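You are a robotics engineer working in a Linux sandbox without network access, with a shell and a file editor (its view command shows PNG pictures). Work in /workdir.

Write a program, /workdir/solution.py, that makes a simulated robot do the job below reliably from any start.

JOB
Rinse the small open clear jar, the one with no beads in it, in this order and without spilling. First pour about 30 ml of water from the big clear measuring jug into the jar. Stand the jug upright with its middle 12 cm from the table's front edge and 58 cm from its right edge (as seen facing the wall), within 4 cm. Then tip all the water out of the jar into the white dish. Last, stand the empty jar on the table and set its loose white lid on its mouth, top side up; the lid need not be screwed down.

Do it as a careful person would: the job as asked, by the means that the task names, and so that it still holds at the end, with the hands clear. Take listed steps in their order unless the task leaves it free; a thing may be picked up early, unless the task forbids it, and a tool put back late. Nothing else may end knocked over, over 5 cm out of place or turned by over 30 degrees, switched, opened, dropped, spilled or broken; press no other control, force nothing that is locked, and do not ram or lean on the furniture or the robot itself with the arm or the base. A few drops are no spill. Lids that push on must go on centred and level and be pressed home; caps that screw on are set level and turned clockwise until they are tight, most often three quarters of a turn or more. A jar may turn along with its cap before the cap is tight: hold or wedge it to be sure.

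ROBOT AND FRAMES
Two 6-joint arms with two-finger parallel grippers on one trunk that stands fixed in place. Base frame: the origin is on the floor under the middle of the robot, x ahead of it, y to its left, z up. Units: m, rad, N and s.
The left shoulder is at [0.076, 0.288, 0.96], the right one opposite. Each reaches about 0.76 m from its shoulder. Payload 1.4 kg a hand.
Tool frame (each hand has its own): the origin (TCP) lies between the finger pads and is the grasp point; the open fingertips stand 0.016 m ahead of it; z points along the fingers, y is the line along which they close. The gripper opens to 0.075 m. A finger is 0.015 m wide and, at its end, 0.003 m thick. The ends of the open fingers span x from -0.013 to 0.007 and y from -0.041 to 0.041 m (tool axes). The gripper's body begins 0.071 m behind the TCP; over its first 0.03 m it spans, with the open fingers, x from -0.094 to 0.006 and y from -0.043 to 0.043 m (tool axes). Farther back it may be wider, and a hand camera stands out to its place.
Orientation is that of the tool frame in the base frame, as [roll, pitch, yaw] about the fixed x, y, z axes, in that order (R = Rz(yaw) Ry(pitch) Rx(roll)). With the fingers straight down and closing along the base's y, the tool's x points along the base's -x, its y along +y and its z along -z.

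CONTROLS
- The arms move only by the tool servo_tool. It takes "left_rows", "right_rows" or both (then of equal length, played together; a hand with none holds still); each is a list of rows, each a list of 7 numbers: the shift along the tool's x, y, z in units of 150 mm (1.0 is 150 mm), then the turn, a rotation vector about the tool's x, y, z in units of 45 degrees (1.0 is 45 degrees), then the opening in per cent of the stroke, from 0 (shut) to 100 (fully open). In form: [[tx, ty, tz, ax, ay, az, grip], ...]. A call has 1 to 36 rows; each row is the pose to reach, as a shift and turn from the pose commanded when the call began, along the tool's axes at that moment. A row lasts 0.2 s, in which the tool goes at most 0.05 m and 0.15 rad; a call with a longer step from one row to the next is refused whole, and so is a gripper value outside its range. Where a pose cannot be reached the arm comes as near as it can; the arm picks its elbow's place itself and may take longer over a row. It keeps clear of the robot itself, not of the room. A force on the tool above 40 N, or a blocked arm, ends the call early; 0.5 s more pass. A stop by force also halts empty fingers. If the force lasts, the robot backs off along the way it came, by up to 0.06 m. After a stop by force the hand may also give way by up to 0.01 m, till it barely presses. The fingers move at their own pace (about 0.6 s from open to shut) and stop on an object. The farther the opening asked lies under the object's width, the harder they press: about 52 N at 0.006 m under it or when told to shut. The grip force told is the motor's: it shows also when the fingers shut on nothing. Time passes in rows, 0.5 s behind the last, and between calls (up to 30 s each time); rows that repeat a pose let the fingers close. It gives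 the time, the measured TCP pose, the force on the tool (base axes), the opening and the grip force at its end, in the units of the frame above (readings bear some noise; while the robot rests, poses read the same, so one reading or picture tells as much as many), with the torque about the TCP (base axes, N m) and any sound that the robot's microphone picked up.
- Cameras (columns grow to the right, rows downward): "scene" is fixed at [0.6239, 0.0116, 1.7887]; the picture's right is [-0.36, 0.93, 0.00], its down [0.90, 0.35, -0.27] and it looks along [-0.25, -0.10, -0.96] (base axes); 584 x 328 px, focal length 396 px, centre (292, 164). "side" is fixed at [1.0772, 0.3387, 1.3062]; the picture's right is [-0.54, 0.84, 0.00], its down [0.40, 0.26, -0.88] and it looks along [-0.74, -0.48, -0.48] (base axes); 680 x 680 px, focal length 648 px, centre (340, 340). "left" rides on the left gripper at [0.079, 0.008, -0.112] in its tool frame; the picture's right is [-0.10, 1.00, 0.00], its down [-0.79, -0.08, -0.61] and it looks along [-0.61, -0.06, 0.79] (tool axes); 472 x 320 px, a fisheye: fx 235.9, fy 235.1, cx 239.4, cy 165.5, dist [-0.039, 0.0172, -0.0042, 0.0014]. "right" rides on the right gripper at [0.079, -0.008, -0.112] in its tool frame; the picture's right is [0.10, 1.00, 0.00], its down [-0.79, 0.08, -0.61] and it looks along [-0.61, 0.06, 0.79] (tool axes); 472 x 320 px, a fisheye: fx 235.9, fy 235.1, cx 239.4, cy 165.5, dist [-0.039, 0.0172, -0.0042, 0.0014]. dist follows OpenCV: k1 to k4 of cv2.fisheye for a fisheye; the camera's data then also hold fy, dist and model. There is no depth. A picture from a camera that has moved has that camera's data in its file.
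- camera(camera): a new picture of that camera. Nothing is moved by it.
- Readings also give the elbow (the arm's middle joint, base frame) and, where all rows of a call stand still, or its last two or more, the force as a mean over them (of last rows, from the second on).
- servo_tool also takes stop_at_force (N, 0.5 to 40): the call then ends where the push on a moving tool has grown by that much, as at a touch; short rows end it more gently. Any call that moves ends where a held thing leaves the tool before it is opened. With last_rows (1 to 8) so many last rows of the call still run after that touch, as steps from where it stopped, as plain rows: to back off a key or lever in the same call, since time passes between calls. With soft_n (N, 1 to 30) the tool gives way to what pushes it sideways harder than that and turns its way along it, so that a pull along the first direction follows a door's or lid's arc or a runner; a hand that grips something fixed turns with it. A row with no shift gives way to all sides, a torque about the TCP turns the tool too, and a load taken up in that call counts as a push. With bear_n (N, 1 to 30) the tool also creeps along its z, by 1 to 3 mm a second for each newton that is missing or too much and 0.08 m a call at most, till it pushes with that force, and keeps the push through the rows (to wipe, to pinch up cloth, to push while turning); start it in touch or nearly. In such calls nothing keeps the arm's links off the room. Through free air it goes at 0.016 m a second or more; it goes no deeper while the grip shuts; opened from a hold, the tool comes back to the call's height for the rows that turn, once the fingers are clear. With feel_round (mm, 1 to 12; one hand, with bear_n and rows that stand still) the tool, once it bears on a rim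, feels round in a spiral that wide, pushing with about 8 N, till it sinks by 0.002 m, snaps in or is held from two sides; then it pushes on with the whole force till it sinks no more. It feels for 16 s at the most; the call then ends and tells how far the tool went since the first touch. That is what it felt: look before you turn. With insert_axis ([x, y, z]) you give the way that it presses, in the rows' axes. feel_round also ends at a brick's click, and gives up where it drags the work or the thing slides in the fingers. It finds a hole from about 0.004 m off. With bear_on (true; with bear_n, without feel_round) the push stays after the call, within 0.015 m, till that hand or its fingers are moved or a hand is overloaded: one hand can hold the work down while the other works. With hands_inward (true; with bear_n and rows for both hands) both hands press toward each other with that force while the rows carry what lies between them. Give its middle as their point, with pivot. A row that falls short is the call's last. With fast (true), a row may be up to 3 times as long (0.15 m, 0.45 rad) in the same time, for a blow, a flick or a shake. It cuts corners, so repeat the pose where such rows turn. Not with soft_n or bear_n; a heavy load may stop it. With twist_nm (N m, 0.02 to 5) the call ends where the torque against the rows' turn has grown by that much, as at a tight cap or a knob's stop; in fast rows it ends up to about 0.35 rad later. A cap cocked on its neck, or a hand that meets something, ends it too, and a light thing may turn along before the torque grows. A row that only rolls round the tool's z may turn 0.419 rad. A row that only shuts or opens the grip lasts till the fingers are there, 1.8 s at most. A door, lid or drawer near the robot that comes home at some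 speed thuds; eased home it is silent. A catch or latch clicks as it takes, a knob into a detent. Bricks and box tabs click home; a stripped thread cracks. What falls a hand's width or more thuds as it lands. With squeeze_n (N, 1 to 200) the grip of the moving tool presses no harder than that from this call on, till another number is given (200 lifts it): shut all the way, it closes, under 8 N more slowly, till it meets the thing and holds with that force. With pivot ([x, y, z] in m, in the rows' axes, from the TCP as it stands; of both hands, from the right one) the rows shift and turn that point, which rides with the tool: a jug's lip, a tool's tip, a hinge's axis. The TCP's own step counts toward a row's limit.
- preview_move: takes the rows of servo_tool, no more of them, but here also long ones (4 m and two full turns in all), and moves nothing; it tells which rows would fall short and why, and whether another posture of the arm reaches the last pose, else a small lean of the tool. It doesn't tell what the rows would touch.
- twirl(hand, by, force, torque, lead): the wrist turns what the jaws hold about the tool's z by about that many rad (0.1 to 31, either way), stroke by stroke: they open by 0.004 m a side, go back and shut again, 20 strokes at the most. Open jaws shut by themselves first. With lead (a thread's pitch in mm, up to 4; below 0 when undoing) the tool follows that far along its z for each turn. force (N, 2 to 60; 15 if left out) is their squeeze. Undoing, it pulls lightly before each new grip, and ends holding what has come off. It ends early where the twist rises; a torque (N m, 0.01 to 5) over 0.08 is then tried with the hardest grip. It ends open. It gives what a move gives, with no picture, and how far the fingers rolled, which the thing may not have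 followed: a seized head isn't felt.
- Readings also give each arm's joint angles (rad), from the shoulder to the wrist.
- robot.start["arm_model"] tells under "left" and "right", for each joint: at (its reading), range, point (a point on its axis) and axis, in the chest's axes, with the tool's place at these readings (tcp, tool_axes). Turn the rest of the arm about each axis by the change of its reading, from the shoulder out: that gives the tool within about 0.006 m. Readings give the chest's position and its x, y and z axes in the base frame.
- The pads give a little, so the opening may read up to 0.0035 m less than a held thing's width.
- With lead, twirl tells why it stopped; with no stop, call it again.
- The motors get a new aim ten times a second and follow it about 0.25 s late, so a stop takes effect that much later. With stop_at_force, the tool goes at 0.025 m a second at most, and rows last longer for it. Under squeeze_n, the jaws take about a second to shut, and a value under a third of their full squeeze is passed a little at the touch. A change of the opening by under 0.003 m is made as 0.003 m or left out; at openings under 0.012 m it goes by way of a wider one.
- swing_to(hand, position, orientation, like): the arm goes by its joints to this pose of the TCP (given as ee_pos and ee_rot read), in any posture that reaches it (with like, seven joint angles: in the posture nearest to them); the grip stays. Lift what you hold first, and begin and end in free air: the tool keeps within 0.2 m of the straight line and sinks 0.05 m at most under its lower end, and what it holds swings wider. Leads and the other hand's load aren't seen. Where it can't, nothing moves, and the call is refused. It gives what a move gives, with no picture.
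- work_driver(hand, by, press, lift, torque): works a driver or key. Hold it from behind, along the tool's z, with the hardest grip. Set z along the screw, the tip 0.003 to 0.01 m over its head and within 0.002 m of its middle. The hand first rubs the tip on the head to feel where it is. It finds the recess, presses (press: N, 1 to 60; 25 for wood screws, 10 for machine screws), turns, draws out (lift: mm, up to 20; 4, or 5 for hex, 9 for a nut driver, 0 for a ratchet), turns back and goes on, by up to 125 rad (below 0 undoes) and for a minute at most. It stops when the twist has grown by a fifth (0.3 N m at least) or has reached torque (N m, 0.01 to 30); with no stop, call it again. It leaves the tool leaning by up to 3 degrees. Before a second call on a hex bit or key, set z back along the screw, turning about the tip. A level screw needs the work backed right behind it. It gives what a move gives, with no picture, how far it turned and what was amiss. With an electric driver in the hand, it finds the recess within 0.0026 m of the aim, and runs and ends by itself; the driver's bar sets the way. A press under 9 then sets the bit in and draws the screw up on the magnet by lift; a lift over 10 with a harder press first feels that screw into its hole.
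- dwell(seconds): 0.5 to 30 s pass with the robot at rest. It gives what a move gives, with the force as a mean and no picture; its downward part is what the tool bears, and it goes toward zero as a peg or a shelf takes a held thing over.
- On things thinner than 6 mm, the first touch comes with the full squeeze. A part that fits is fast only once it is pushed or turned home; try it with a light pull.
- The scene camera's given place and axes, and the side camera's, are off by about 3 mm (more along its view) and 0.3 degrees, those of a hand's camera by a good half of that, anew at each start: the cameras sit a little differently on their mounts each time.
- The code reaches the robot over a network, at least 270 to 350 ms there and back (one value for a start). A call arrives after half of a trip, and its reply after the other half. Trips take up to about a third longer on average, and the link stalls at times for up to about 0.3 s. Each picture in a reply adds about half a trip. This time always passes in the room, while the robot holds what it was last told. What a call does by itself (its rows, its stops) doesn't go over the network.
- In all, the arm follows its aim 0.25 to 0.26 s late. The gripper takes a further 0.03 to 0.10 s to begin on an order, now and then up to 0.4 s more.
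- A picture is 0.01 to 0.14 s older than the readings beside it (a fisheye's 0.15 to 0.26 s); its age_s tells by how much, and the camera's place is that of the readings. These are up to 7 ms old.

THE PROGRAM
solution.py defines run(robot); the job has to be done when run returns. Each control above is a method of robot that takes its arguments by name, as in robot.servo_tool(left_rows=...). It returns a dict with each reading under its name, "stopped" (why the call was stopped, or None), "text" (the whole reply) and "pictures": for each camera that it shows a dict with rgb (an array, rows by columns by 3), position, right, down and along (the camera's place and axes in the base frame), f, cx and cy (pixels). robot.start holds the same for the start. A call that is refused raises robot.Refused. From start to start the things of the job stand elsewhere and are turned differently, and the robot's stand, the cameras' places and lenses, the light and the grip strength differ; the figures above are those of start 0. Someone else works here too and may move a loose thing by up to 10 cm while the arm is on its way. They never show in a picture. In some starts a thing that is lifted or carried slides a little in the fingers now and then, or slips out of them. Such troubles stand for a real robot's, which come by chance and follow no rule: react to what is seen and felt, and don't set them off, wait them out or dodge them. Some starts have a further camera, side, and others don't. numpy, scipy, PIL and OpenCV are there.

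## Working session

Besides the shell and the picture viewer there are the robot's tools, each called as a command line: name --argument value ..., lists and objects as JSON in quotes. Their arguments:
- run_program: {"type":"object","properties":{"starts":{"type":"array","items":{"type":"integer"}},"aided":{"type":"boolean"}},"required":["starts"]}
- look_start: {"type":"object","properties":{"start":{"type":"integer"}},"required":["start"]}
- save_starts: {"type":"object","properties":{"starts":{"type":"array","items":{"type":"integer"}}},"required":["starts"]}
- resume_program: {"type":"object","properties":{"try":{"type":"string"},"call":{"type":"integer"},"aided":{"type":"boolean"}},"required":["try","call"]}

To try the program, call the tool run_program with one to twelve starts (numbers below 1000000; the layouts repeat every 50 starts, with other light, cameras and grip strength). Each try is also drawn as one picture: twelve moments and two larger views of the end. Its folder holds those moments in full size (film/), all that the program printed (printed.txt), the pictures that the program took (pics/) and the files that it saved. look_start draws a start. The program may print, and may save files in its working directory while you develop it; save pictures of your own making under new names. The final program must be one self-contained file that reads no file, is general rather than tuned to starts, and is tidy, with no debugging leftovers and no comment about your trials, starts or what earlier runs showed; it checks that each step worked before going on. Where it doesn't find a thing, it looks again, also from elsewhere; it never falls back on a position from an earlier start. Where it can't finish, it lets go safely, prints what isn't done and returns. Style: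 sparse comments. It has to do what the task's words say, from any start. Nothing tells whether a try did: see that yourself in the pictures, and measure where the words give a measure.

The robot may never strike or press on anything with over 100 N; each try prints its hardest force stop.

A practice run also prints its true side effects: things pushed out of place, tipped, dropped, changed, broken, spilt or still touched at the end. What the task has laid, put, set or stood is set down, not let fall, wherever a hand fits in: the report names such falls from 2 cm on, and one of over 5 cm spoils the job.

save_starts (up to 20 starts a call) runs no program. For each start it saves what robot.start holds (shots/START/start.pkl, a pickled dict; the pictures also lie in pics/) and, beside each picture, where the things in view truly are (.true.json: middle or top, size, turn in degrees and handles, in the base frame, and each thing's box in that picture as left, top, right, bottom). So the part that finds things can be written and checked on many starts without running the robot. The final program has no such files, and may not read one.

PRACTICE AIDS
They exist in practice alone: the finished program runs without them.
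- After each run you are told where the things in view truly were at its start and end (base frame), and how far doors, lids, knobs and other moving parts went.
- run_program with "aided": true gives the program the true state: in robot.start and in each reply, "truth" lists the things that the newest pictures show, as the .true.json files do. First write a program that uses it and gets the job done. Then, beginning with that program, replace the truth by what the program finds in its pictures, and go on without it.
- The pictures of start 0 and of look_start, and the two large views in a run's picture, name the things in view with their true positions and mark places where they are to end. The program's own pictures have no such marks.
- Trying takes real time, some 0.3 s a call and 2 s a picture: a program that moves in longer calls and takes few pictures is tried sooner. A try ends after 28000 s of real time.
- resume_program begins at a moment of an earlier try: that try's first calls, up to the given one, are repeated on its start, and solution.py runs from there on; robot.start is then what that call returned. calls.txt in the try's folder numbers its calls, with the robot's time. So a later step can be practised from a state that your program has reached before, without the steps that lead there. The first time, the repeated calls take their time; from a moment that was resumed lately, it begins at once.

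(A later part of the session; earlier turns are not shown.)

```bash
cd /workdir; cat parts/d_cam.py parts/f_plan.py
```

```text
# ----------------------------------------------------------------- cameras

FAINT, SHARP = 0.008, 0.7


def blur(image, sigma):
    return cv2.GaussianBlur(image, (0, 0), sigma)


def sample(image, pixels):
    flat = np.clip(pixels.reshape(-1, 2), -1e4, 1e4).astype(np.float32)
    rows = np.resize(flat, (-(-len(flat) // 512), 512, 2))
    values = cv2.remap(image, rows, None, cv2.INTER_LINEAR, borderMode=cv2.BORDER_REPLICATE)
    return values.reshape((-1,) + image.shape[2:])[:len(flat)].reshape(pixels.shape[:-1] + image.shape[2:])


class View:
    """One picture with its camera model; `at` is the camera's pose."""

    def __init__(self, picture, arm=None, dish_used=False):
        self.rgb, self.dish_used = picture["rgb"], dish_used
        rot = np.array([picture["right"], picture["down"], picture["along"]], float).T
        self.at = pose(picture["position"], Rotation.from_matrix(rot).as_matrix())
        self.focal = np.array([picture["f"], picture.get("fy", picture["f"])])
        self.centre = np.array([picture["cx"], picture["cy"]])
        self.dist = picture.get("dist")
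        red, green, blue = np.moveaxis(np.log(self.rgb.astype(np.float32) + 12), -1, 0)
        self.light, self.blue, self.red = (red + green + blue) / 3, blue - red, red - (green + blue) / 2
        self.clear = np.pad(np.ones(np.array(red.shape) - 6, np.float32), 3)
        self.blurred = {}
        if arm:
            self.q, self.mount = arm.q, inv(arm.reading) @ self.at
            self.mask_hand(arm.reading, arm.width)
            self.at = arm.tool @ self.mount

    def mask_hand(self, tool, width):
        finger = np.array([[x, width / 2 + y, z] for x, z, thick in
                           ((0.008, 0.018, 0.005), (-0.012, 0.018, 0.005), (0.008, -0.03, 0.014), (0.008, -0.072, 0.028), (-0.09, -0.072, 0.028))
                           for y in (-0.002, thick)])
        body = vec(*combinations((0.01, -0.094), (-0.055, 0.055), (-0.066, -0.15)))
        for part in (finger, finger * [1, -1, 1], body):
            hull = cv2.convexHull(np.round(self.project(apply(tool, part))).astype(np.int32))
            cv2.fillConvexPoly(self.clear, hull, 0)
        rows, columns = np.indices(self.clear.shape)
        self.clear[norm(vec(columns, rows) - self.centre) > 1.06 * self.focal[0]] = 0

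    def mask_balls(self, centres, radii):
        sizes = radii * self.focal[0] / norm(centres - place(self.at))
        ahead = (centres - place(self.at)) @ self.at[:3, 2] > radii
        for pixel, size in zip(self.project(centres)[ahead].clip(-1e4, 1e4), sizes[ahead]):
            cv2.circle(self.clear, (int(pixel[0]), int(pixel[1])), int(size) + 2, 0, -1)

    def stretch(self, angle):
        a2, k = angle * angle, self.dist
        return 1 + a2 * (k[0] + a2 * (k[1] + a2 * (k[2] + a2 * k[3])))

    def project(self, points):
        p = (points - place(self.at)) @ axes(self.at)
        if self.dist is None:
            return p[..., :2] / np.maximum(p[..., 2:], 1e-6) * self.focal + self.centre
        r = np.hypot(p[..., 0], p[..., 1]) + 1e-12
        angle = np.arctan2(r, p[..., 2])
        return p[..., :2] * (angle * self.stretch(angle) / r)[..., None] * self.focal + self.centre

    def rays(self, pixels):
        """Directions in the camera's own axes."""
        m = (pixels - self.centre) / self.focal
        r = norm(m) + 1e-12
        angle = np.arctan(r) if self.dist is None else r
        for _ in range(0 if self.dist is None else 6):
            angle = r / self.stretch(angle)
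        return np.concatenate([m * (np.sin(angle) / r)[..., None], np.cos(angle)[..., None]], -1)

    def onto_plane(self, point, anchor, normal):
        """The shift along the line of sight that takes a point into a plane."""
        sight = point - place(self.at)
        return sight * ((anchor - point) @ normal) / (sight @ normal)

    def read(self, pixels, scale):
        """Light, blue, red and clearness at the pixels."""
        if scale not in self.blurred:
            self.blurred[scale] = blur(np.dstack([self.light, self.blue, self.red, self.clear]), 0.65 * scale)
        return np.moveaxis(sample(self.blurred[scale], pixels), -1, 0)

    def across(self, curves, scale):
        """Reads just inside, on and just outside curves that run anticlockwise."""
        pixels = self.project(curves).astype(np.float32)
        outward = unit(np.gradient(pixels, axis=-2))[..., ::-1] * np.float32([-1.6 * scale, 1.6 * scale])
        return [self.read(pixels + side * outward, scale) for side in (-1, 0, 1)]

    def follows(self, curves, scale):
        """How well edges of either sign, however faint, run along the curves; clutter gives about 0."""
        if -scale not in self.blurred:
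            smooth = blur(self.light, 0.9)
            slope = (cv2.Scharr(smooth, -1, 1, 0) + 1j * cv2.Scharr(smooth, -1, 0, 1)) / 32
            field = slope ** 2 / (np.abs(slope) ** 2 + FAINT ** 2) * cv2.erode(self.clear, np.ones((7, 7)))
            field = np.dstack([field.real, field.imag]).astype(np.float32)
            self.blurred[-scale] = blur(field, 0.7 * scale) - SHARP * blur(field, 2 + 2 * scale)
        pixels = self.project(curves)
        u, v = np.moveaxis(unit(np.gradient(pixels, axis=-2)), -1, 0)
        return (sample(self.blurred[-scale], pixels) * vec(v * v - u * u, -2 * u * v)).sum(-1)


def maximise(score, start, steps, rounds=12, tries=80):
    """A shrinking random search; `score` rates a stack of parameter sets."""
    random = np.random.default_rng(0)
    middle, spread = np.array(start, float), np.diag(np.array(steps, float))
    best, best_score = middle, -np.inf
    for _ in range(rounds):
        trials = middle + random.normal(size=(tries, len(middle))) @ spread
        trials[0] = best
        scores = score(trials)
        order = np.argsort(-scores)[:tries // 6]
        best, best_score = trials[order[0]], scores[order[0]]
        away = trials[order] - middle
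        spread = np.linalg.cholesky(0.75 * away.T @ away / len(order) + 0.2 * spread.T @ spread + 1e-16 * np.eye(len(middle))).T
        middle = trials[order].mean(0)
    return best, best_score


def straight_edges(view):
    """Rays to straight edges and the normals of their planes, in the tool's axes."""
    smooth = blur(view.light, 1.0)
    gx, gy = cv2.Scharr(smooth, -1, 1, 0) / 32, cv2.Scharr(smooth, -1, 0, 1) / 32
    a, b, power = (blur(m, 3.0) for m in (gx * gx - gy * gy, 2 * gx * gy, gx * gx + gy * gy))
    straight = np.hypot(a, b) / (power + 1e-9)
    found = (straight > 0.8) & (gx * gx + gy * gy > np.maximum(power, 0.007 ** 2))
    rows, columns = np.nonzero(found & (cv2.erode(view.clear, np.ones((11, 11))) > 0))
    pixels, angle = vec(columns, rows), np.arctan2(b, a)[rows, columns] / 2
    rays = view.rays(pixels)
    normals = unit(np.cross(rays, view.rays(pixels + vec(-np.sin(angle), np.cos(angle)))))
    return rays @ axes(view.mount).T, normals @ axes(view.mount).T, (straight[rows, columns] - 0.78) / 0.2


def wrist_skew(views):
    """The wrist offsets under which the room's edges run along the base's axes."""
    edges = [(view.q, *straight_edges(view)) for view in views]

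    def agreement(trials, width):
        total = 0
        for q, rays, normals, weights in edges:
            rot = np.swapaxes(hand_axes(q + np.pad(trials, ((0, 0), (3, 0)))), -1, -2)
            miss = ((normals @ rot) ** 2 / np.maximum(1 - (rays @ rot) ** 2, 0.05)).min(-1)
            total = total + np.exp(-miss / (2 * width ** 2)) @ weights
        return total

    rough, _ = maximise(lambda t: agreement(t, 3 * RAD), np.zeros(3), [3 * RAD] * 3, 4, 60)
    fine, _ = maximise(lambda t: agreement(t, 1.2 * RAD), rough, [0.8 * RAD] * 3, 7, 36)
    return np.r_[0, 0, 0, fine]




# ---------------------------------------------------------------- planning

# Upright cylinders (thing, shift along its x, radius, height) that stand for the things.
POSTS = {"jug": ("jug", 0.0, 0.059, 0.146), "spout": ("jug", 0.055, 0.018, 0.146), "handle": ("jug", -0.083, 0.019, 0.141),
         "jar": ("jar", 0.0, 0.024, 0.058), "lid": ("lid", 0.0, 0.023, 0.012), "dish": ("dish", 0.0, 0.041, 0.024)}
WHOLE_JUG = ("jug", "spout", "handle")
CELL, WORK_DEPTH, WORK_WIDTH = 0.004, 0.42, 1.0
CLUTTER_HEIGHT, CRUISE_Z = 0.025, TABLE_Z + 0.14
MOUNT_FRONT, MOUNT_TOP, BASE_RADIUS, BETWEEN_ARMS = 0.18, 0.885, 0.08, 0.012


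def eased(t):
    t = np.clip(t, 0, 1)
    return t * t * (3 - 2 * t)


def to_balls(points, centres, radii):
    centres, radii = centres.reshape(-1, 3), np.resize(radii, centres.size // 3)
    return (np.sqrt(((points ** 2).sum(-1)[..., None] - 2 * points @ centres.T + (centres ** 2).sum(-1)).clip(0)) - radii).min(-1)


class Table:
    """The table's edges, its clutter, and the poses of the job's things that stand on it."""

    def __init__(self):
        self.things, self.front, self.right = {}, 0.0, 0.0
        self.to_clutter = np.ones((2, 2), np.float32)

    def spots(self, step):
        return vec(*combinations(self.front + np.arange(0.015, WORK_DEPTH, step), np.arange(0, WORK_WIDTH, step) - WORK_WIDTH / 2), TABLE_Z)

    def posts(self, skip=()):
        return np.array([[*apply(self.things[thing], X * along)[:2], radius, TABLE_Z + height]
                         for name, (thing, along, radius, height) in POSTS.items()
                         if name not in skip and thing in self.things] + [[9, 9, 0, 0]])

    def map_clutter(self, view):
        cells = vec(*np.meshgrid(self.front + np.arange(150) * CELL, self.right + np.arange(360) * CELL), TABLE_Z)
        *colour, clear = view.read(view.project(cells), 0.8)
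        levels = np.uint8((np.dstack([50 * colour[0], 128 + 150 * colour[1], 128 + 150 * colour[2]]) - [30, 0, 0]).clip(0, 255))
        odd = (cv2.absdiff(levels, cv2.medianBlur(levels, 41)).max(-1) > 11) & (cells[..., 0] > self.front + 0.03)
        eye = place(view.at)
        for x, y, radius, top in self.posts()[:-1]:
            for z in np.linspace(TABLE_Z, top, 4):
                grow = (eye[2] - TABLE_Z) / (eye[2] - z)
                odd[norm(cells - eye - (vec(x, y, z) - eye) * grow) < radius * grow + 0.015] = False
        self.to_clutter = CELL * cv2.distanceTransform(np.uint8(~odd & (clear > 0.5)), cv2.DIST_L2, 5)

    def bare(self, points):
        return sample(self.to_clutter, (points[..., :2] - [self.front, self.right]) / CELL)

    def room(self, points, skip=()):
        """Free radius on the table round these points."""
        posts = self.posts(skip)
        things = (norm(points[..., None, :2] - posts[:, :2]) - posts[:, 2]).min(-1)
        return np.min([things, self.bare(points), points[..., 0] - self.front], 0)


class Planner:
    """Rates poses and paths: an ease of 1 is roomy, one under 0 hits something or is out of reach."""

    def __init__(self, arms, table):
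        self.arms, self.table = arms, table

    def gap(self, arm, centres, radii, skip):
        posts = self.table.posts(skip)
        aside = norm(centres[..., None, :2] - posts[:, :2]) - posts[:, 2]
        above = centres[..., 2:] - posts[:, 3]
        things = (np.hypot(aside.clip(0), above.clip(0)) + np.maximum(aside, above).clip(None, 0)).min(-1)
        height = centres[..., 2] - TABLE_Z
        clutter = np.maximum(height - CLUTTER_HEIGHT, self.table.bare(centres)) + 0.022
        mount = np.maximum(centres[..., 0] - MOUNT_FRONT, centres[..., 2] - MOUNT_TOP)
        gaps = [things, height + 0.014, clutter, mount, norm(centres - BASES[arm.side]) - BASE_RADIUS]
        for other in self.arms:
            if other is not arm and other.side not in skip:
                gaps.append(to_balls(centres, *other.balls(other.q)) - BETWEEN_ARMS)
        return (np.min(gaps, 0) - radii).min(-1)

    def ease(self, arm, tools, skip=(), opening=None, load=None):
        q = arm.solve(tools)
        ease = (margin(q) / 0.25).clip(None, 1)
        near = ease > -0.5
        if near.any():
            ease[near] = np.minimum(ease[near], self.gap(arm, *arm.balls(q[near], opening, load), skip) / 0.02)
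        return ease

    def viewpoint(self, arm, target, distance, sight, azimuth, elevation, taken=None):
        """A pose, clear of the balls `taken`, from which the hand's camera sees the target along `sight`, about that way."""
        yaw, lean, farther = combinations(np.arange(-180, 180, 8) * RAD, np.arange(-16, 57, 8) * RAD, (0, 0.03, 0.07))
        rot = aim(yaw, lean)
        rays = rot @ unit(np.array(sight))
        tools = pose(target - (distance + farther[:, None]) * rays - rot @ CAMERA_AT, rot)
        wanted = heading(azimuth) * np.cos(elevation) - UP * np.sin(elevation)
        ease = self.ease(arm, tools, opening=0)
        if taken:
            centres, radii = arm.balls(arm.solve(tools), 0)
            ease = np.minimum(ease, ((to_balls(centres, *taken) - radii).min(-1) - BETWEEN_ARMS) / 0.02)
        return tools[np.argmax(2 * ease.clip(None, 0.7) - norm(rays - wanted) - 4 * farther)]

    def route(self, arm, goal, skip):
        """Loads are carried low and over the table, so that a slip does little harm; an empty hand travels high."""
        start, t = arm.target, np.linspace(0, 1, 32)
        share = eased((t - 0.12) / 0.76)
        middle = arm.load[:, :3].mean(0) if arm.holds else np.zeros(3)
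        direct = arm.pose_at(arm.goal + share[:, None] * (arm.solve(goal) - arm.goal)) @ pose(middle)
        if arm.holds:
            direct = between(start @ pose(middle), goal @ pose(middle), share)
            either_way = pose(place(direct), about(UP, np.outer([0, 2, -2], np.pi * share)) @ axes(direct))
            direct = either_way[np.argmin(np.abs(arm.solve(either_way @ pose(-middle))[..., 5]).max(1).clip(2))]
        aside = heading(bearing(place(direct[-1]) - place(direct[0])) + np.pi / 2)
        humps = np.sin(np.outer([1, 2], np.pi * share))
        lifts = np.stack([eased(t / 0.25) * (1 - share), eased((1 - t) / 0.25) * share])
        cruise = 0 if arm.holds or apart(start, goal) < 0.05 else (CRUISE_Z - np.array([start[2, 3], goal[2, 3]])).clip(0)

        def paths(x):
            shift = (x[:, :2] @ humps)[..., None] * aside + ((cruise + x[:, 2:4].clip(0)) @ lifts)[..., None] * UP
            return pose(place(direct) + shift, about(UP, x[:, 4:] * humps[0]) @ axes(direct))

        def ease(x):
            ease = self.ease(arm, paths(x) @ pose(-middle), skip, max(arm.width, arm.opening))
            return ease - np.minimum(0, ease[:, :1]) * (t < 0.3)

        def rate(x):
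            points, eases = place(paths(x)), ease(x)
            risk = 10 * points[..., 2] + 20 * (self.table.front + 0.04 - points[..., 0]).clip(0) if arm.holds else 0
            cost = (((1 - eases) ** 2 + risk).mean(1) + 0.6 * norm(np.diff(points, axis=1)).sum(1) + 0.1 * np.abs(x[:, 4]))
            return 0.4 * eases.min(1) + 5 * (eases.min(1) - 0.2).clip(None, 0) - cost

        best = np.zeros(5)
        if ease(best[None]).min() < 0.8:
            best, _ = maximise(rate, best, [0.07, 0.03, 0.04, 0.04, 0.35], 7, 54)
        return arm.solve(paths(best[None])[0] @ pose(-middle)), ease(best[None]).min()

    def go(self, arm, goal, skip=()):
        path, ease = self.route(arm, goal, skip)
        if ease < -1e-6:
            raise Trouble("no free way for the %s arm" % arm.side)
        arm.run(path, 0.09 if arm.holds else 0.18)
```

```bash
cd /workdir; cat parts/e_see.py; cat dev/hooks.py; cat dev/dryall.sh
```

```text
# ------------------------------------------------------------------ things
# A thing's frame has its origin under its middle; the jug's x points to the spout.
# A rating tells how well a picture agrees with each trial place: about 0 for bare table.

JAR_RADIUS, JAR_HEIGHT, JAR_RING, JAR_RING_Z = 0.0216, 0.058, 0.0212, 0.046
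JAR_BORE, JAR_FLOOR, LABEL_Z = 0.0205, 0.0025, 0.0285
JAR_LIP = np.array([0.0195, 0.0, JAR_HEIGHT])
LID_RADIUS, LID_HEIGHT, LID_SEAT = 0.0222, 0.012, 0.052
DISH_RADIUS, DISH_HEIGHT = 0.039, 0.023
JUG_HEIGHT, JUG_FLOOR, USUAL_LEVEL = 0.145, 0.003, 0.037
JUG_LIP = np.array([0.0715, 0.0, JUG_HEIGHT])
HANDLE_BEND = np.linspace(0, np.pi / 2, 7)
HANDLE = np.concatenate([vec(np.linspace(-0.06, -0.071, 3), 0, 0.1335),
                         vec(-0.075 - 0.0195 * np.sin(HANDLE_BEND), 0, 0.114 + 0.0195 * np.cos(HANDLE_BEND)),
                         np.linspace([-0.0945, 0, 0.107], [-0.09, 0, 0.035], 12)])

# A patch of each thing (radius, height), the radius of the table round it, and the tints it may have against that table.
PATCHES = {"jar": (0.012, 0.006, 0.042, [(-0.14, 0.0, 0.0), (-0.21, 0.048, -0.045), (-0.04, 0.02, -0.017), (-0.15, -0.035, 0.02)]),
           "lid": (0.012, 0.012, 0.033, [(0.22, -0.01, 0.01)]),
           "dish": (0.022, 0.012, 0.053, [(0.0, -0.055, 0.035)]),
           "used dish": (0.022, 0.012, 0.053, [(0.0, -0.055, 0.035), (-0.06, -0.03, 0.012), (-0.12, -0.005, -0.01)]),
           "jug": (0.034, 0.035, 0.09, [(-0.19, 0.045, -0.04), (-0.15, 0.018, -0.016)])}
TINT_SPREAD = np.array([0.13, 0.03, 0.025])


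def circle(radius, z, count=32):
    return np.asarray(radius)[..., None] * heading(np.arange(count) * 2 * np.pi / count) + np.asarray(z)[..., None] * UP


def spots(middle, reach, step):
    span = np.arange(-reach, reach + step / 2, step)
    offsets = vec(*combinations(span, span), 0)
    return middle + offsets[norm(offsets) <= reach + 1e-6]


def soft(value, half):
    return value / (np.abs(value) + half)


def seen_mean(values, clear):
    seen = clear > 0.9
    return (values * seen).sum(-1) / np.maximum(seen.sum(-1), 0.5 * seen.shape[-1])


def seen_median(readings):
    return np.ma.median(np.ma.array(readings[:3], mask=[readings[3] < 0.9] * 3), -1).filled(9.0)


def table_edge(views, start, along, outward):
    """How far `outward` from `start` the first long step in brightness lies."""
    steps, found = np.arange(0, 0.45, 0.002), []
    for view in views:
        inner, on, outer = view.across(start + steps[:, None, None] * outward + np.linspace(0, 1, 60)[:, None] * along, 1.6)
        strength = np.abs(seen_mean(soft(inner[0] - outer[0], 0.06), np.minimum(inner[3], outer[3])))
        first = np.argmax(strength > 0.65)
        if first:
            found.append(steps[first + np.argmax(strength[first:first + 10])])
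    return np.median(found) if found else None


def rate_ring(view, feet, scale):
    """The white ring under the jar's neck is bright, but for its far side when that is seen from low down."""
    toward = place(view.at) - feet - UP * JAR_RING_Z
    angles = np.linspace(-np.pi, np.pi, 48, endpoint=False)
    near = ((120 * RAD - np.abs(angles)) / (15 * RAD)).clip(np.sign(unit(toward)[:, 2:] - 0.8), 1)
    ring = JAR_RING * heading(bearing(toward)[:, None] + angles) + UP * (JAR_RING_Z - 0.0005 * (1 - near[..., None]))
    inner, on, outer = view.across(feet[:, None] + ring, scale * max(1, round(0.27 / norm(toward).mean(), 1)))
    ridge = near * (on[0] - (inner[0] + outer[0]) / 2) - 0.35 * np.abs(near * (inner[0] - outer[0]))
    return seen_mean(soft(ridge, 0.04).clip(-0.3), on[3])


def rate_jar(view, feet, scale):
    """From close by, the jar's faint outline counts as well as its ring."""
    if view.dist is None:
        return rate_ring(view, feet, scale)
    toward = (place(view.at) - feet)[:, None]
    facing, half = bearing(toward), np.arccos((JAR_RADIUS / norm(toward[..., :2])).clip(0, 1))
    base = JAR_RADIUS * heading(facing + np.linspace(-1.4, 1.4, 16)) + 0.001 * UP
    sides = JAR_RADIUS * heading(facing + np.array([half, -half])) + np.linspace(0.004, 0.042, 10)[:, None] * UP
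    edges = view.follows(feet[:, None] + base, 2.0).mean(-1) + view.follows(feet[:, None] + sides, 2.0).mean((0, 2))
    return 0.6 * rate_ring(view, feet, scale) + 0.4 * edges


def rate_lid(view, feet, scale):
    inner, on, outer = view.across(feet[:, None] + circle(LID_RADIUS, LID_HEIGHT), scale)
    return seen_mean(soft(inner[0] - outer[0], 0.15), on[3])


def rate_dish(view, feet, scale):
    inner, on, outer = view.across(feet[:, None] + circle(DISH_RADIUS, DISH_HEIGHT), scale)
    return seen_mean(soft((inner[0] + 2 * on[0]) / 3 - outer[0], 0.12), on[3])


def jug_radius(z):
    return 0.051 + 0.0075 * np.asarray(z) / JUG_HEIGHT


def jug_ring(z, angles):
    spout = 0.013 * np.exp(-(angles / 0.33) ** 2) * ((z - JUG_HEIGHT) / 0.025 + 1).clip(0) ** 2
    return (jug_radius(z) + spout)[..., None] * heading(angles) + z[..., None] * UP


def outline(line, eyes, half_axes):
    """Both outlines of a tube round `line`, seen from the eyes; its section is an ellipse."""
    sideways = unit(np.cross(np.gradient(line, axis=0), line - eyes[:, None]))
    reach = sideways * half_axes ** 2 / norm(sideways * half_axes)[..., None]
    return np.stack([line + reach, line - reach], 1)


def rate_jug_edges(view, poses, scale, handle=0.8):
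    eyes = apply(inv(poses), place(view.at))
    heights = np.linspace(0.005, 0.135, 20)
    parts = ((1.0, jug_ring(np.array(JUG_HEIGHT), np.linspace(-np.pi, np.pi, 60))[None, None]),
             (0.7, circle(0.0505, 0.002, 40)[None, None]),
             (0.8, outline(heights[:, None] * UP, eyes, jug_radius(heights)[:, None])),
             (handle, outline(HANDLE, eyes, np.array([0.005, 0.0105, 0.005]))))
    return sum(weight * view.follows(apply(poses[:, None], part), scale).mean((1, 2)) for weight, part in parts if weight)


def rate_water(view, feet, scale, level=np.array([USUAL_LEVEL])):
    inner, on, outer = view.across(feet[:, None] + circle(jug_radius(level[:, None]) - 0.002, level[:, None]), scale)
    teal = inner - outer
    return seen_mean(soft(teal[1] - teal[2] - 0.3 * teal[0], 0.04), on[3])


RATINGS = {"jar": rate_jar, "lid": rate_lid, "dish": rate_dish, "jug": rate_water}


def likeness(name, view, feet):
    radius, z, around, tints = PATCHES["used dish" if name == "dish" and view.dish_used else name]
    patch, table = (seen_median(view.read(view.project(feet[:, None] + points), 1.5)) for points in
                    (circle(np.resize([radius, radius / 2], 18), z, 18), circle(np.resize([0, 0.008, 0.016], 30) + around, 0, 30)))
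    unlike = norm(((patch - table).T[:, None] - tints) / (TINT_SPREAD + [0, 0.3, 0.3] * np.abs(tints))).min(1)
    return 1 / (1 + 3 * (unlike - 0.8).clip(0) ** 2)


def refine(rate, view, start, scales, loose):
    """`loose` is how far the height may differ from that of the start."""
    best = start
    for scale in scales:
        best, score = maximise(lambda p: rate(view, p, scale) - 0.01 * ((p[:, 2] - start[2]) / loose) ** 2,
                               best, np.array([0.002, 0.002, min(0.002, loose)]) * scale, 10, 60)
    return best, score


def locate(name, view, feet):
    """The likeliest of the trial places on the table, refined, with its rating."""
    rate, (scales, loose) = RATINGS[name], ((1.0,), 0.001) if view.dist is None else ((2.0, 1.0), 0.004)
    scores = rate(view, feet, scales[0])
    top = np.argsort(-scores)[:2000]
    feet, scores, found = feet[top], scores[top] * likeness(name, view, feet[top]), []
    for _ in range(6):
        start = feet[np.argmax(scores)]
        scores[norm(feet - start) < 0.012] = -1
        best, score = refine(rate, view, start, scales, loose)
        found.append((best, score * likeness(name, view, best[None])[0]))
    return max(found, key=lambda pair: pair[1])


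def fit(rate, view, start, spread, scales, pivot=np.zeros(3)):
    """The pose near `start` that rates best; `spread` is its likely shift and turn, in its own axes."""
    def trial(x):
        x = x * spread
        return start @ pose(pivot + x[..., :3], turn(x[..., 3:])) @ pose(-pivot)

    best = np.zeros(6)
    for scale in scales:
        best, score = maximise(lambda x: rate(view, trial(x), scale) - 0.015 * (x * x).sum(-1), best, [0.33 * scale] * 6, 14, 90)
    return trial(best), score


def fit_held_jug(view, thought, grip):
    """The jug's pose and rating; its handle may have turned about the point `grip` and slid through the fingers."""
    angle, ahead, drop = combinations(np.arange(-4, 37, 2) * RAD, np.arange(-0.032, 0.021, 0.004), np.arange(-0.008, 0.06, 0.004))
    shifts = ahead[:, None] * np.cross(thought[:3, 1], UP) - drop[:, None] * UP
    trials = shifted(thought, shifts) @ pose(grip, about(Y, angle)) @ pose(-grip)
    likeliest = np.argsort(2 * norm(shifts) - rate_jug_edges(view, trials, 2.0))[:3]
    spread = np.array([0.005, 0.003, 0.005, 0.0, 0.04, 0.0])
    fits = [fit(rate_jug_edges, view, start, spread, (2.0, 1.0), grip) for start in (thought, *trials[likeliest])]
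    return max(fits, key=lambda pair: pair[1] - 2 * norm(place(pair[0]) - place(thought)))


def rate_lid_edges(view, poses, scale):
    near = bearing(apply(inv(poses[0]), place(view.at))) + np.linspace(-1.3, 1.3, 16)
    top, skirt = circle(LID_RADIUS, LID_HEIGHT, 48), LID_RADIUS * heading(near)
    return view.follows(apply(poses, top), scale).mean(-1) + 0.4 * view.follows(apply(poses, skirt), scale).mean(-1)


def measure_jug(views, feet, likely_yaw=None):
    """The standing jug's pose and its water level; hand cameras count most."""
    def rate(view, x, scale, handle):
        edges = rate_jug_edges(view, pose(x[:, :3], about(UP, x[:, 4])), scale, handle)
        return edges + 0.7 * rate_water(view, x[:, :3], scale, x[:, 3]) - 0.02 * ((x[:, 2] - TABLE_Z) / 0.005) ** 2

    yaws = np.arange(-180, 180, 3) * RAD
    votes, fits = 0 if likely_yaw is None else 0.3 * np.cos(yaws - likely_yaw), []
    for view, foot in zip(views, feet):
        best = np.r_[foot, USUAL_LEVEL, 0]
        for scale in (2.0, 1.0):
            best, _ = maximise(lambda x: rate(view, x, scale, 0), best, np.array([0.002, 0.002, 0.001, 0.003, 0]) * scale, 10, 60)
        votes = votes + rate_jug_edges(view, pose(best[:3], about(UP, yaws)), 1.5)
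        fits.append(best[:4])
    fits = [maximise(lambda x: rate(view, x, 1.0, 0.8), np.r_[start, yaws[np.argmax(votes)]], [0.0015, 0.0015, 0.001, 0.002, 0.04])[0]
            for view, start in zip(views, fits)]
    best = np.average(fits, 0, [0.01 if view.dist is None else 1 for view in views])
    return pose(best[:3], about(UP, best[4])), best[3]


def jug_cells():
    span = np.arange(-0.06, 0.06, 0.003)
    cells = vec(*combinations(span, span, np.arange(JUG_FLOOR, JUG_HEIGHT, 0.001)))
    return cells[norm(cells[:, :2]) < jug_radius(cells[:, 2]) - 0.002]


def brimming_tilt(level):
    """The tilt at which a jug that is filled so far begins to pour."""
    cells = jug_cells()
    to_brim = JUG_LIP - 0.006 * X - cells
    return np.quantile(np.arctan2(to_brim[:, 2], to_brim[:, 0]), (cells[:, 2] > level).mean())


def water_aside(view, jug, level):
    """How far to the side of the tilted jug's supposed middle the front of its water is seen from above."""
    cells = jug_cells()
    points = apply(jug, cells)
    surface = points[np.abs(points[:, 2] - np.quantile(points[:, 2], (cells[:, 2] < level).mean())) < 0.001]
    aside = jug[:3, 1]
    ahead, middle = np.cross(aside, UP), surface.mean(0)
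    rows = ((surface - middle) @ ahead).max() - np.arange(0.0, 0.05, 0.002)
    offsets, outward = np.arange(-22, 23) * 0.001, np.outer([1, -1], np.arange(70) * 0.001)
    across = (offsets[:, None] + outward[:, None])[..., None, None]
    _, blue, red, clear = view.read(view.project(middle + rows[:, None] * ahead + across * aside), 1.0)
    if (clear > 0.98).mean() < 0.3:
        return 0.0
    wet = ((blue - red - np.percentile((blue - red)[clear > 0.98], 15)) / 0.04 - 0.7).clip(0, 1)
    uneven = ((wet[0] - wet[1]) ** 2 * (clear.min(0) > 0.98)).sum((1, 2))
    best = np.argmin(uneven[5:-5]) + 5
    return offsets[best] if uneven[[best - 5, best + 5]].min() > uneven[best] + 40 else 0.0


def water_in_jar(view, foot, dry=None):
    """Millilitres in the jar, from the height of its dark teal surface; `dry` is the same view without water."""
    toward = place(view.at) - foot
    u, z = combinations(np.arange(-0.018, 0.0185, 0.001), np.arange(-0.03, 0.05, 0.0005))
    points = foot + u[:, None] * heading(bearing(toward) + np.pi / 2) + z[:, None] * UP

    def tint(seen, shade):
        light, blue, red, _ = seen.read(seen.project(np.concatenate([points, foot + circle(0.045, 0.0)])), 1.2)
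        values = blue - red - shade * light
        return values[:len(points)] - np.median(values[len(points):])

    signal = tint(view, 0) if dry is None else tint(view, 0.2) - tint(dry, 0.2)
    slant = np.sqrt(JAR_BORE ** 2 - u * u) * (toward[2] - z) / norm(toward[:2])
    depths = np.arange(0, 0.04, 0.00025)
    within = np.abs(z - JAR_FLOOR - depths[:, None]) < slant
    strongest = max(0.05, np.percentile(signal[within.any(0)], 94))
    hidden = (np.abs(z + 1.1 * slant - LABEL_Z) < 0.0095) | (np.abs(z + slant - JAR_RING_Z) < 0.003)
    votes = within @ (signal / strongest - 0.55).clip(-0.4 * ~hidden, 0.4) / within.sum(1)
    return 1e6 * np.pi * JAR_BORE ** 2 * depths[np.argmax(votes)] * (votes.max() > 0.05)

import pickle as _pk, sys as _sys
np.set_printoptions(precision=1,suppress=True,linewidth=200,legacy='1.25')
LOG=[]; TXT=[]; TRUE={}; JOB=[]; CLK=[0]
def say(*a): TXT.append('%d t%.0f '%(len(LOG)-1,CLK[0])+' '.join(str(x) for x in a))
def _where():
    f=_sys._getframe(2); out=[]
    while f:
        if isinstance(f.f_locals.get('self'),Job) and not f.f_code.co_name.startswith('_'): out.append(f.f_code.co_name)
        f=f.f_back
    return '/'.join(out[::-1])
def _jug(t):
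    c=np.array(t['centre']); h=np.array(t['handles'][0]); v=c-h
    yaw=np.arctan2(v[1],v[0]); pitch=np.arctan2(-v[2],np.hypot(v[0],v[1]))-np.arctan2(0.0075,0.0805)
    y2=t['yaw']*RAD+np.pi
    if t['tilt']>45 or (t['tilt']==0 and abs(wrap(y2-yaw))<0.03): yaw=y2
    if t['tilt']==0: pitch=0
    rot=about(UP,yaw)@about(Y,pitch)
    return pose(c-rot@[-0.0145,0,0.0725],rot)
def _truth(r):
    if 'truth' not in r: return
    tb=[t for t in LOG[0][2]['truth'] if t['name']=='work table'][0]['top'][:2]
    for t in r['truth']:
        n={'water jug':'jug','spare bead jar':'jar','jar lid':'lid','sorting dish':'dish'}.get(t['name'])
        if n=='dish' and min(np.linalg.norm(np.array(t['centre'][:2])-tb-o) for o in ([-.07,.33],[.01,.42]))<0.01: continue
        if n:
            p=_jug(t) if n=='jug' else pose(np.array(t['centre'])-UP*dict(jar=.029,lid=.006,dish=.0115)[n])
            if n in TRUE and apart(p,TRUE[n])>0.02 and JOB and n in JOB[0].things and apart(JOB[0].things[n],p)>0.02 and apart(JOB[0].things[n],TRUE[n])<0.015: say('*** MOVED',n,(place(p)-place(TRUE[n]))*1e3)
            TRUE[n]=p; TRUE[n+'_tilt']=t['tilt']
class Spy:
    def __init__(s,r): s._r=r; s.start=r.start; s.Refused=r.Refused; LOG.append(('start',{},r.start,{})); _truth(r.start)
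    def __getattr__(s,n):
        f=getattr(s._r,n)
        def g(**kw):
            r=f(**kw); CLK[0]=r.get('clock',CLK[0]); nt={'where':_where()}
            if JOB:
                nt['things']={k:v.copy() for k,v in JOB[0].things.items()}; nt['level']=JOB[0].level; nt['shift']=JOB[0].scene_shift.copy()
                nt['arms']={a.side:dict(q=a.q.copy(),goal=a.goal.copy(),skew=a.skew.copy(),bias=a.bias.copy(),held=a.held.copy(),holds=a.holds,weight=a.weight,tool=a.tool,reading=a.reading,width=a.width) for a in JOB[0].arms}
            LOG.append((n,kw,r,nt)); _truth(r)
            if 'out of reach' in r.get('text','') or r.get('stopped'): say('!!',r.get('stopped'),nt['where'])
            for l in r.get('text','').split('\n'):
                if 'sound' in l or 'heard' in l: say('SOUND',l[:100])
            return r
        return g
def _wrap(cls,name,after):
    f=getattr(cls,name) if cls else globals()[name]
    def g(*a,**k):
        try: out=f(*a,**k)
        except Trouble as e:
            if not hasattr(e,'said'): e.said=1; say('TROUBLE in',name,':',e)
            raise
        after(out,*a,**k); return out
    setattr(cls,name,g) if cls else globals().__setitem__(name,g)
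def _err(n,p): return (place(p)-place(TRUE[n]))*1e3 if n in TRUE else place(p)*1e3
_init=Job.__init__
def _i(s,r): _init(s,r); JOB.append(s)
Job.__init__=_i
_SC=[0]
_wrap(None,'locate',lambda o,*a:_SC.append(o[1]))
_FIT=[]
_wrap(None,'fit',lambda o,*a:_FIT.append(round(float(o[1]),2)))
def _fits(): o=list(_FIT); _FIT.clear(); return o
_wrap(Job,'prepare',lambda o,s:say('skew',s.left.skew[3:]/RAD,s.right.skew[3:]/RAD,'edges %.3f %.3f'%(s.table.front,s.table.right)))
_wrap(Job,'survey',lambda o,s,v:say('survey',{k:_err(k,p).round().tolist() for k,p in s.things.items()}))
_wrap(Job,'confirm',lambda o,s,n,v,**k:say('confirm',n,o,'%.2f/%.2f'%tuple(_SC[-2:]),_err(n,s.things[n])))
_wrap(Job,'look_at_jug',lambda o,s,*a:say('jug',_err('jug',s.things['jug']),'yaw %.1f'%(wrap(yaw_of(s.things['jug'])-(yaw_of(TRUE['jug']) if TRUE else 0))/RAD),'level %.4f onset %.1f'%(s.level,brimming_tilt(s.level)/RAD)))
_wrap(Job,'lift',lambda o,s,arm,g:say('lift',g.thing,arm.side,'w %.4f'%arm.width,'weight %.1f'%arm.weight,'track',(place(arm.tool)-place(arm.target))*1e3))
_wrap(Job,'set_down',lambda o,s,arm,w:say('set_down',place(w)*1e3))
_wrap(Job,'reach_for',lambda o,s,arm,g,*a:say('reach',g.thing,'track',(place(arm.tool)-place(arm.target))*1e3))
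def _wj(o,s,*a):
    J=s.right.tool@s.right.held; t='tilt %.1f'%(np.arccos(J[2,2])/RAD)
    if TRUE: t+=' true %.1f lip err %s true lip-jar %s'%(np.arccos(TRUE['jug'][2,2])/RAD,(apply(J,JUG_LIP)-apply(TRUE['jug'],JUG_LIP))*1e3,(apply(TRUE['jug'],JUG_LIP)-place(TRUE['jar']))@about(UP,bearing((s.right.tool@s.right.held)[:3,1])-np.pi/2)*1e3)
    say('watch_jug',_fits(),t)
_wrap(Job,'watch_jug',_wj)
def _w(o,*a):
    s=JOB[0]; t=''
    if s.right.holds: t='tilt %.1f goal %.1f'%(np.arccos((s.right.tool@s.right.held)[2,2])/RAD,np.arccos((s.right.target@s.right.held)[2,2])/RAD)+(' true %.1f %s'%(np.arccos(TRUE['jug'][2,2])/RAD,(apply(TRUE['jug'],JUG_LIP)-place(TRUE['jar']))@about(UP,bearing((s.right.tool@s.right.held)[:3,1])-np.pi/2)*1e3) if TRUE else '')
    say('ml %.1f'%o,t)
_wrap(None,'water_in_jar',_w)
_wrap(Job,'watch_jar',lambda o,s,*a:say('watch_jar',_err('jar',s.things['jar'])))
_wrap(Job,'look_across_jar',lambda o,s,*a:say('across',_err('jar',s.things['jar'])))
_wrap(None,'water_aside',lambda o,*a:say('aside %.1f'%(o*1e3)))
_wrap(Job,'lid_seen',lambda o,s,*a:say('lid_seen',_fits(),_err('lid',o),'tilt %.1f'%(np.arccos(min(1,o[2,2]))/RAD),'z %.1f'%((o[2,3]-s.things['jar'][2,3])*1e3),'like %.2f'%likeness('lid',a[0],place(o)[None])[0],TRUE and ('true',(place(TRUE['lid'])-place(TRUE['jar']))*1e3,TRUE['lid_tilt'])))
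_wrap(Job,'hover_lid',lambda o,s:say('  held lid - jar',(place(s.left.tool@s.left.held)-place(s.things['jar']))*1e3))
_wrap(Job,'hook_lid',lambda o,s,*a:say('set_lid jar',_err('jar',s.things['jar'])))
for _n in ('fill','stand_jug','empty','cap','recover','turn_jug','move_jar'): _wrap(Job,_n,lambda o,s,n=_n:say('== end',n))
_run=run
def run(robot):
    try: _run(Spy(robot))
    finally:
        _pk.dump(LOG,open('log.pkl','wb')); open('log.txt','w').write('\n'.join(TXT)+'\n')
cd /workdir
(python3 dev/dry.py "$@" $(seq 0 4) $(seq 6 24) > /tmp/d1.txt 2>&1 &  python3 dev/dry.py "$@" $(seq 25 49) > /tmp/d2.txt 2>&1; wait); cat /tmp/d1.txt /tmp/d2.txt | cut -c1-330
```

```bash
cd /workdir; cat dev/sub.py; cat dev/dry.py; cat dev/lg.sh dev/lids.sh
```

```text
def sub(p,*pairs):
    p='/workdir/'+p; s=open(p).read()
    for a,b in zip(pairs[::2],pairs[1::2]):
        assert s.count(a)==1,(p,a,s.count(a)); s=s.replace(a,b)
    open(p,'w').write(s)
def between(p,a,b,new):
    p='/workdir/'+p; s=open(p).read(); i=s.index(a); j=s.index(b,i) if b else len(s)
    open(p,'w').write(s[:i]+new+s[j:])
# planning dry run: perfect robot, perception replaced by truth.  usage: dry.py [v] [move] starts...
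exec(open('dev/common.py').read())
import io,contextlib,time,traceback
args=sys.argv[1:]; VERB='v' in args; MOVE='move' in args; S=[int(a) for a in args if a.isdigit()] or STARTS
TRIES=1
class Refused(Exception): pass
class Robot:
    Refused=Refused
    def __init__(s,d,T):
        s.start=d; s.T={k:tool_of(d,k) for k in('left','right')}; s.w={'left':0.075,'right':0.075}; s.th=things_of(T); s.tb=T['work table']['top']; s.att={}; s.ml=0; s.t=0; s.pics=0; s.ev=[]; s.minm=9; s.tr=[]
    def rep(s):
        r={'text':'','stopped':None}
        for k in s.T: r[k+'_ee_pos']=place(s.T[k]); r[k+'_ee_rot']=Rotation.from_matrix(axes(s.T[k])).as_euler('xyz'); r[k+'_gripper_width']=s.w[k]
        return r
    def servo_tool(s,**kw):
        for k in s.T:
            rows=kw.get(k+'_rows')
            if not rows: continue
            a=np.array(rows); assert len(a)<=36; P=pose(a[:,:3]*0.15,turn(a[:,3:6]*np.pi/4)); D=inv(np.concatenate([np.eye(4)[None],P[:-1]]))@P; s.t+=0.2*len(a)+0.85
            assert norm(place(D)).max()<0.05 and norm(turn_of(axes(D))).max()<0.15,(norm(place(D)).max(),norm(turn_of(axes(D))).max())
            if k in s.att: s.tr.append((s.att[k][0],place(s.T[k]@P@s.att[k][1]),place(s.T[k]@P[-1]@pose([-0.044,0,-0.166])),place(s.T[k]@P[-1])))
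            s.T[k]=s.T[k]@P[-1]; w=a[-1,6]*0.00075
            if k in s.att:
                n,H=s.att[k]; s.th[n]=s.T[k]@H
                if w>0.03: del s.att[k]; s.w[k]=w; s.th[n]=pose(place(s.th[n])*[1,1,0]+UP*(TABLE_Z+(LID_SEAT if n=='lid' and apart(s.th[n],s.th['jar'])<0.01 else 0)),about(UP,yaw_of(s.th[n])))
                elif n=='jug' and s.th[n][2,2]<np.cos(60*RAD): s.ml+=4
                elif n=='jar' and s.th[n][2,2]<0: s.ml=0
            else:
                s.w[k]=w
                if 'squeeze_n' in kw:
                    n=min(s.th,key=lambda n:norm(place(s.T[k])-apply(s.th[n],UP*dict(jug=.11,jar=.03,lid=.01,dish=9)[n]))-(0.05 if n=='jug' else 0))
                    s.att[k]=(n,inv(s.T[k])@s.th[n]); rim=n=='jug' and apply(inv(s.th[n]),place(s.T[k]))[2]>0.11
                    s.w[k]=dict(jug=0.007 if rim else 0.02,jar=0.043,lid=0.044)[n]; s.ev.append('rim' if rim else n+k[0]*(n=='jar'))
        return s.rep()
    def dwell(s,**kw): return s.rep()
class V:
    q=np.zeros(6); mount=np.eye(4); at=pose([0.62,0.01,1.79]); dist=None
    def onto_plane(s,*a): return np.zeros(3)
    def mask_balls(s,*a): pass
def see(s,arm=None): RB.pics+=1; return V()
Job.see=see
def locate(name,view,feet): p=place(RB.th[name]); return p,(0.7 if norm((feet-p)[:,:2]).min()<0.01 else 0)
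def measure_jug(*a): return RB.th['jug'],0.037
def wrist_skew(v): return np.zeros(6)
def table_edge(v,start,along,out): return 0.6-(RB.tb[0]-0.4) if out[0] else -0.45-(RB.tb[1]-0.75)
def fit(rate,view,start,*a): return RB.th['jug' if rate is rate_jug_edges else 'lid'],1
def fit_held_jug(*a): return RB.th['jug'],1
def refine(*a): return place(RB.th['jar']),1
def water_aside(*a): return 0
def likeness(*a): return [1]
def water_in_jar(*a): return RB.ml
def mc(s,view):
    c=vec(*np.meshgrid(np.arange(150)*CELL,-0.75+np.arange(360)*CELL))
    s.to_clutter=np.float32(np.min([norm(c-[x,y])-r for x,y,r in((.3,-.08,.035),(.28,-.13,.035),(.33,-.53,.05),(.37,-.42,.035),(.4,-.335,.035),(.33,.33,.04))]+[0.33-c[...,0]],0).clip(0))
Table.map_clutter=mc
_go=Planner.go
def go(s,arm,goal,skip=()):
    path,e=s.route(arm,goal,skip); RB.minm=min(RB.minm,e); fn=sys._getframe(1).f_code.co_name
    if (VERB or e<0.12) and fn not in ("prepare","park") or e<0: RB.ev.append('(%s %.2f)'%(fn,e))
    if e<0 and VERB:
        T=arm.pose_at(path); print(fn,'margin',margin(path).round(2)[::2],'gap',(s.gap(arm,*arm.balls(path,max(arm.width,arm.opening)),skip)*1e3).round()[::2],place(T)[::8],path[::8].round(2),{k:(place(v)[:2].round(3),round(yaw_of(v)/RAD)) for k,v in s.table.things.items()},sep='\n',file=sys.stderr)
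    if e<-1e-6: raise Trouble('no way in '+fn)
    if arm.holds=='jug' or arm.holds=='jar' and RB.ml:
        hh=apply(arm.pose_at(path)@arm.held,JUG_TOE*(arm.holds=='jug'))[:,2].max()-TABLE_Z
        if hh>(0.07 if arm.holds=='jar' and goal[2,3]>0.83 else 0.03): RB.ev.append('(high %s %.0f)'%(arm.holds,hh*1e3))
    arm.run(path,0.09 if arm.holds else 0.18)
Planner.go=go
_run=Arm.run
def arun(s,path,speed,**o):
    m=margin(path).min()
    if s.holds and sys._getframe(1).f_code.co_name in('pour','empty'):
        j=sys._getframe(1).f_locals['self']; e=j.planner.ease(s,s.pose_at(path),('jar',) if s.holds=='jug' else ('dish',)).min()
        if e<0.15: RB.ev.append('(tilt %s %.2f)'%(s.holds,e))
        if s.holds=='jar':
            c,r=s.balls(path); low=(c[...,2]-r).min()-TABLE_Z
            if low<0.014: RB.ev.append('(low %.0f)'%(low*1e3))
    if m<0.01 and sys._getframe(2).f_code.co_name not in ("prepare","park"): RB.ev.append('(margin %.2f %s)'%(m,sys._getframe(2).f_code.co_name))
    _run(s,path,speed,**o)
Arm.run=arun
IMS=[]
for st in S:
    d,T=load(st)
    if not all(k in T for k in('water jug','spare bead jar','jar lid')): continue
    RB=Robot(d,T); t0=time.time(); out=io.StringIO()
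    if MOVE:
        rnd=np.random.default_rng(st)
        for n in('jar','lid','dish'):
            for _ in range(50):
                p=shifted(RB.th[n],heading(rnd.uniform(0,7))*rnd.uniform(0.05,0.1))
                if RB.tb[0]-0.365<p[0,3]<RB.tb[0]-0.06 and all(apart(p,RB.th[m])>(0.1 if m=='jug' else 0.07) for m in RB.th if m!=n): RB.th[n]=p; break
    th0=dict(RB.th)
    try:
        with contextlib.redirect_stdout(out): run(RB)
    except Exception: print(traceback.format_exc()[-900:]); break
    txt=[l for l in out.getvalue().split('\n') if l and not l.startswith(('About','Done'))]
    if txt or any(e[0]=='(' for e in RB.ev) or len(S)<15: print(st,'t%.0f p%d cpu%.0f'%(RB.t,RB.pics,time.time()-t0),' '.join(RB.ev)[:200],[t.split(': ')[1] for t in txt[:1]])
    else: print(st,''.join(dict(rim='R',jug='J',jarl='l',jarr='r',lid='c')[e] for e in RB.ev),end='; ')
    if 'draw' in args:
        im=np.full((250,400,3),255,'u1'); PX=lambda p: (int(215-p[1]*500),int(240-(p[0]-0.2)*500)); C=dict(jug=(255,0,0),jar=(0,0,255),lid=(0,0,0),dish=(0,160,0))
        cv2.line(im,PX((RB.tb[0]-.4,-1)),PX((RB.tb[0]-.4,1)),(150,150,150))
        for x,y,r in((.3,-.08,.035),(.28,-.13,.035)): cv2.circle(im,PX((RB.tb[0]-.4+x,RB.tb[1]+y)),int(r*500),(200,200,200),-1)
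        for n in C:
            r=int(POSTS[n][2]*500); cv2.circle(im,PX(place(th0[n])),r,C[n],1); cv2.circle(im,PX(place(RB.th[n])),r,C[n],2)
        cv2.line(im,PX(place(th0['jug'])),PX(apply(th0['jug'],-0.1*X)),C['jug'])
        for n,p,w,t in RB.tr:
            cv2.polylines(im,[np.array([PX(q) for q in p])],False,C[n]); cv2.line(im,PX(w),PX(t),(0,200,255))
        IMS.append(cv2.putText(im,str(st),(4,16),0,0.6,(0,0,0))); grid(IMS,3)
# lg.sh run start [pattern to drop]
grep -v -E " ml 0.0|== end (move_jar|recover)|${3:-zzzz}" /workdir/runs/0$1_start$2/log.txt | sed 's/  */ /g; s/\[ /[/g' | cut -c1-165
for d in runs/0$1_*; do echo -n "${d##*start}: "; sed -n '/set_lid/,$p' $d/log.txt | grep lid_seen | sed 's/.*lid_seen \(\[[0-9., ]*\]\).*tilt \([0-9.]*\) z \([0-9.-]*\) like \([0-9.]*\)/\1 \2deg z\3 L\4/; s/(.true., array(//; s/  */ /g; s/ {}//' | tr '\n' '|'; echo; done
```

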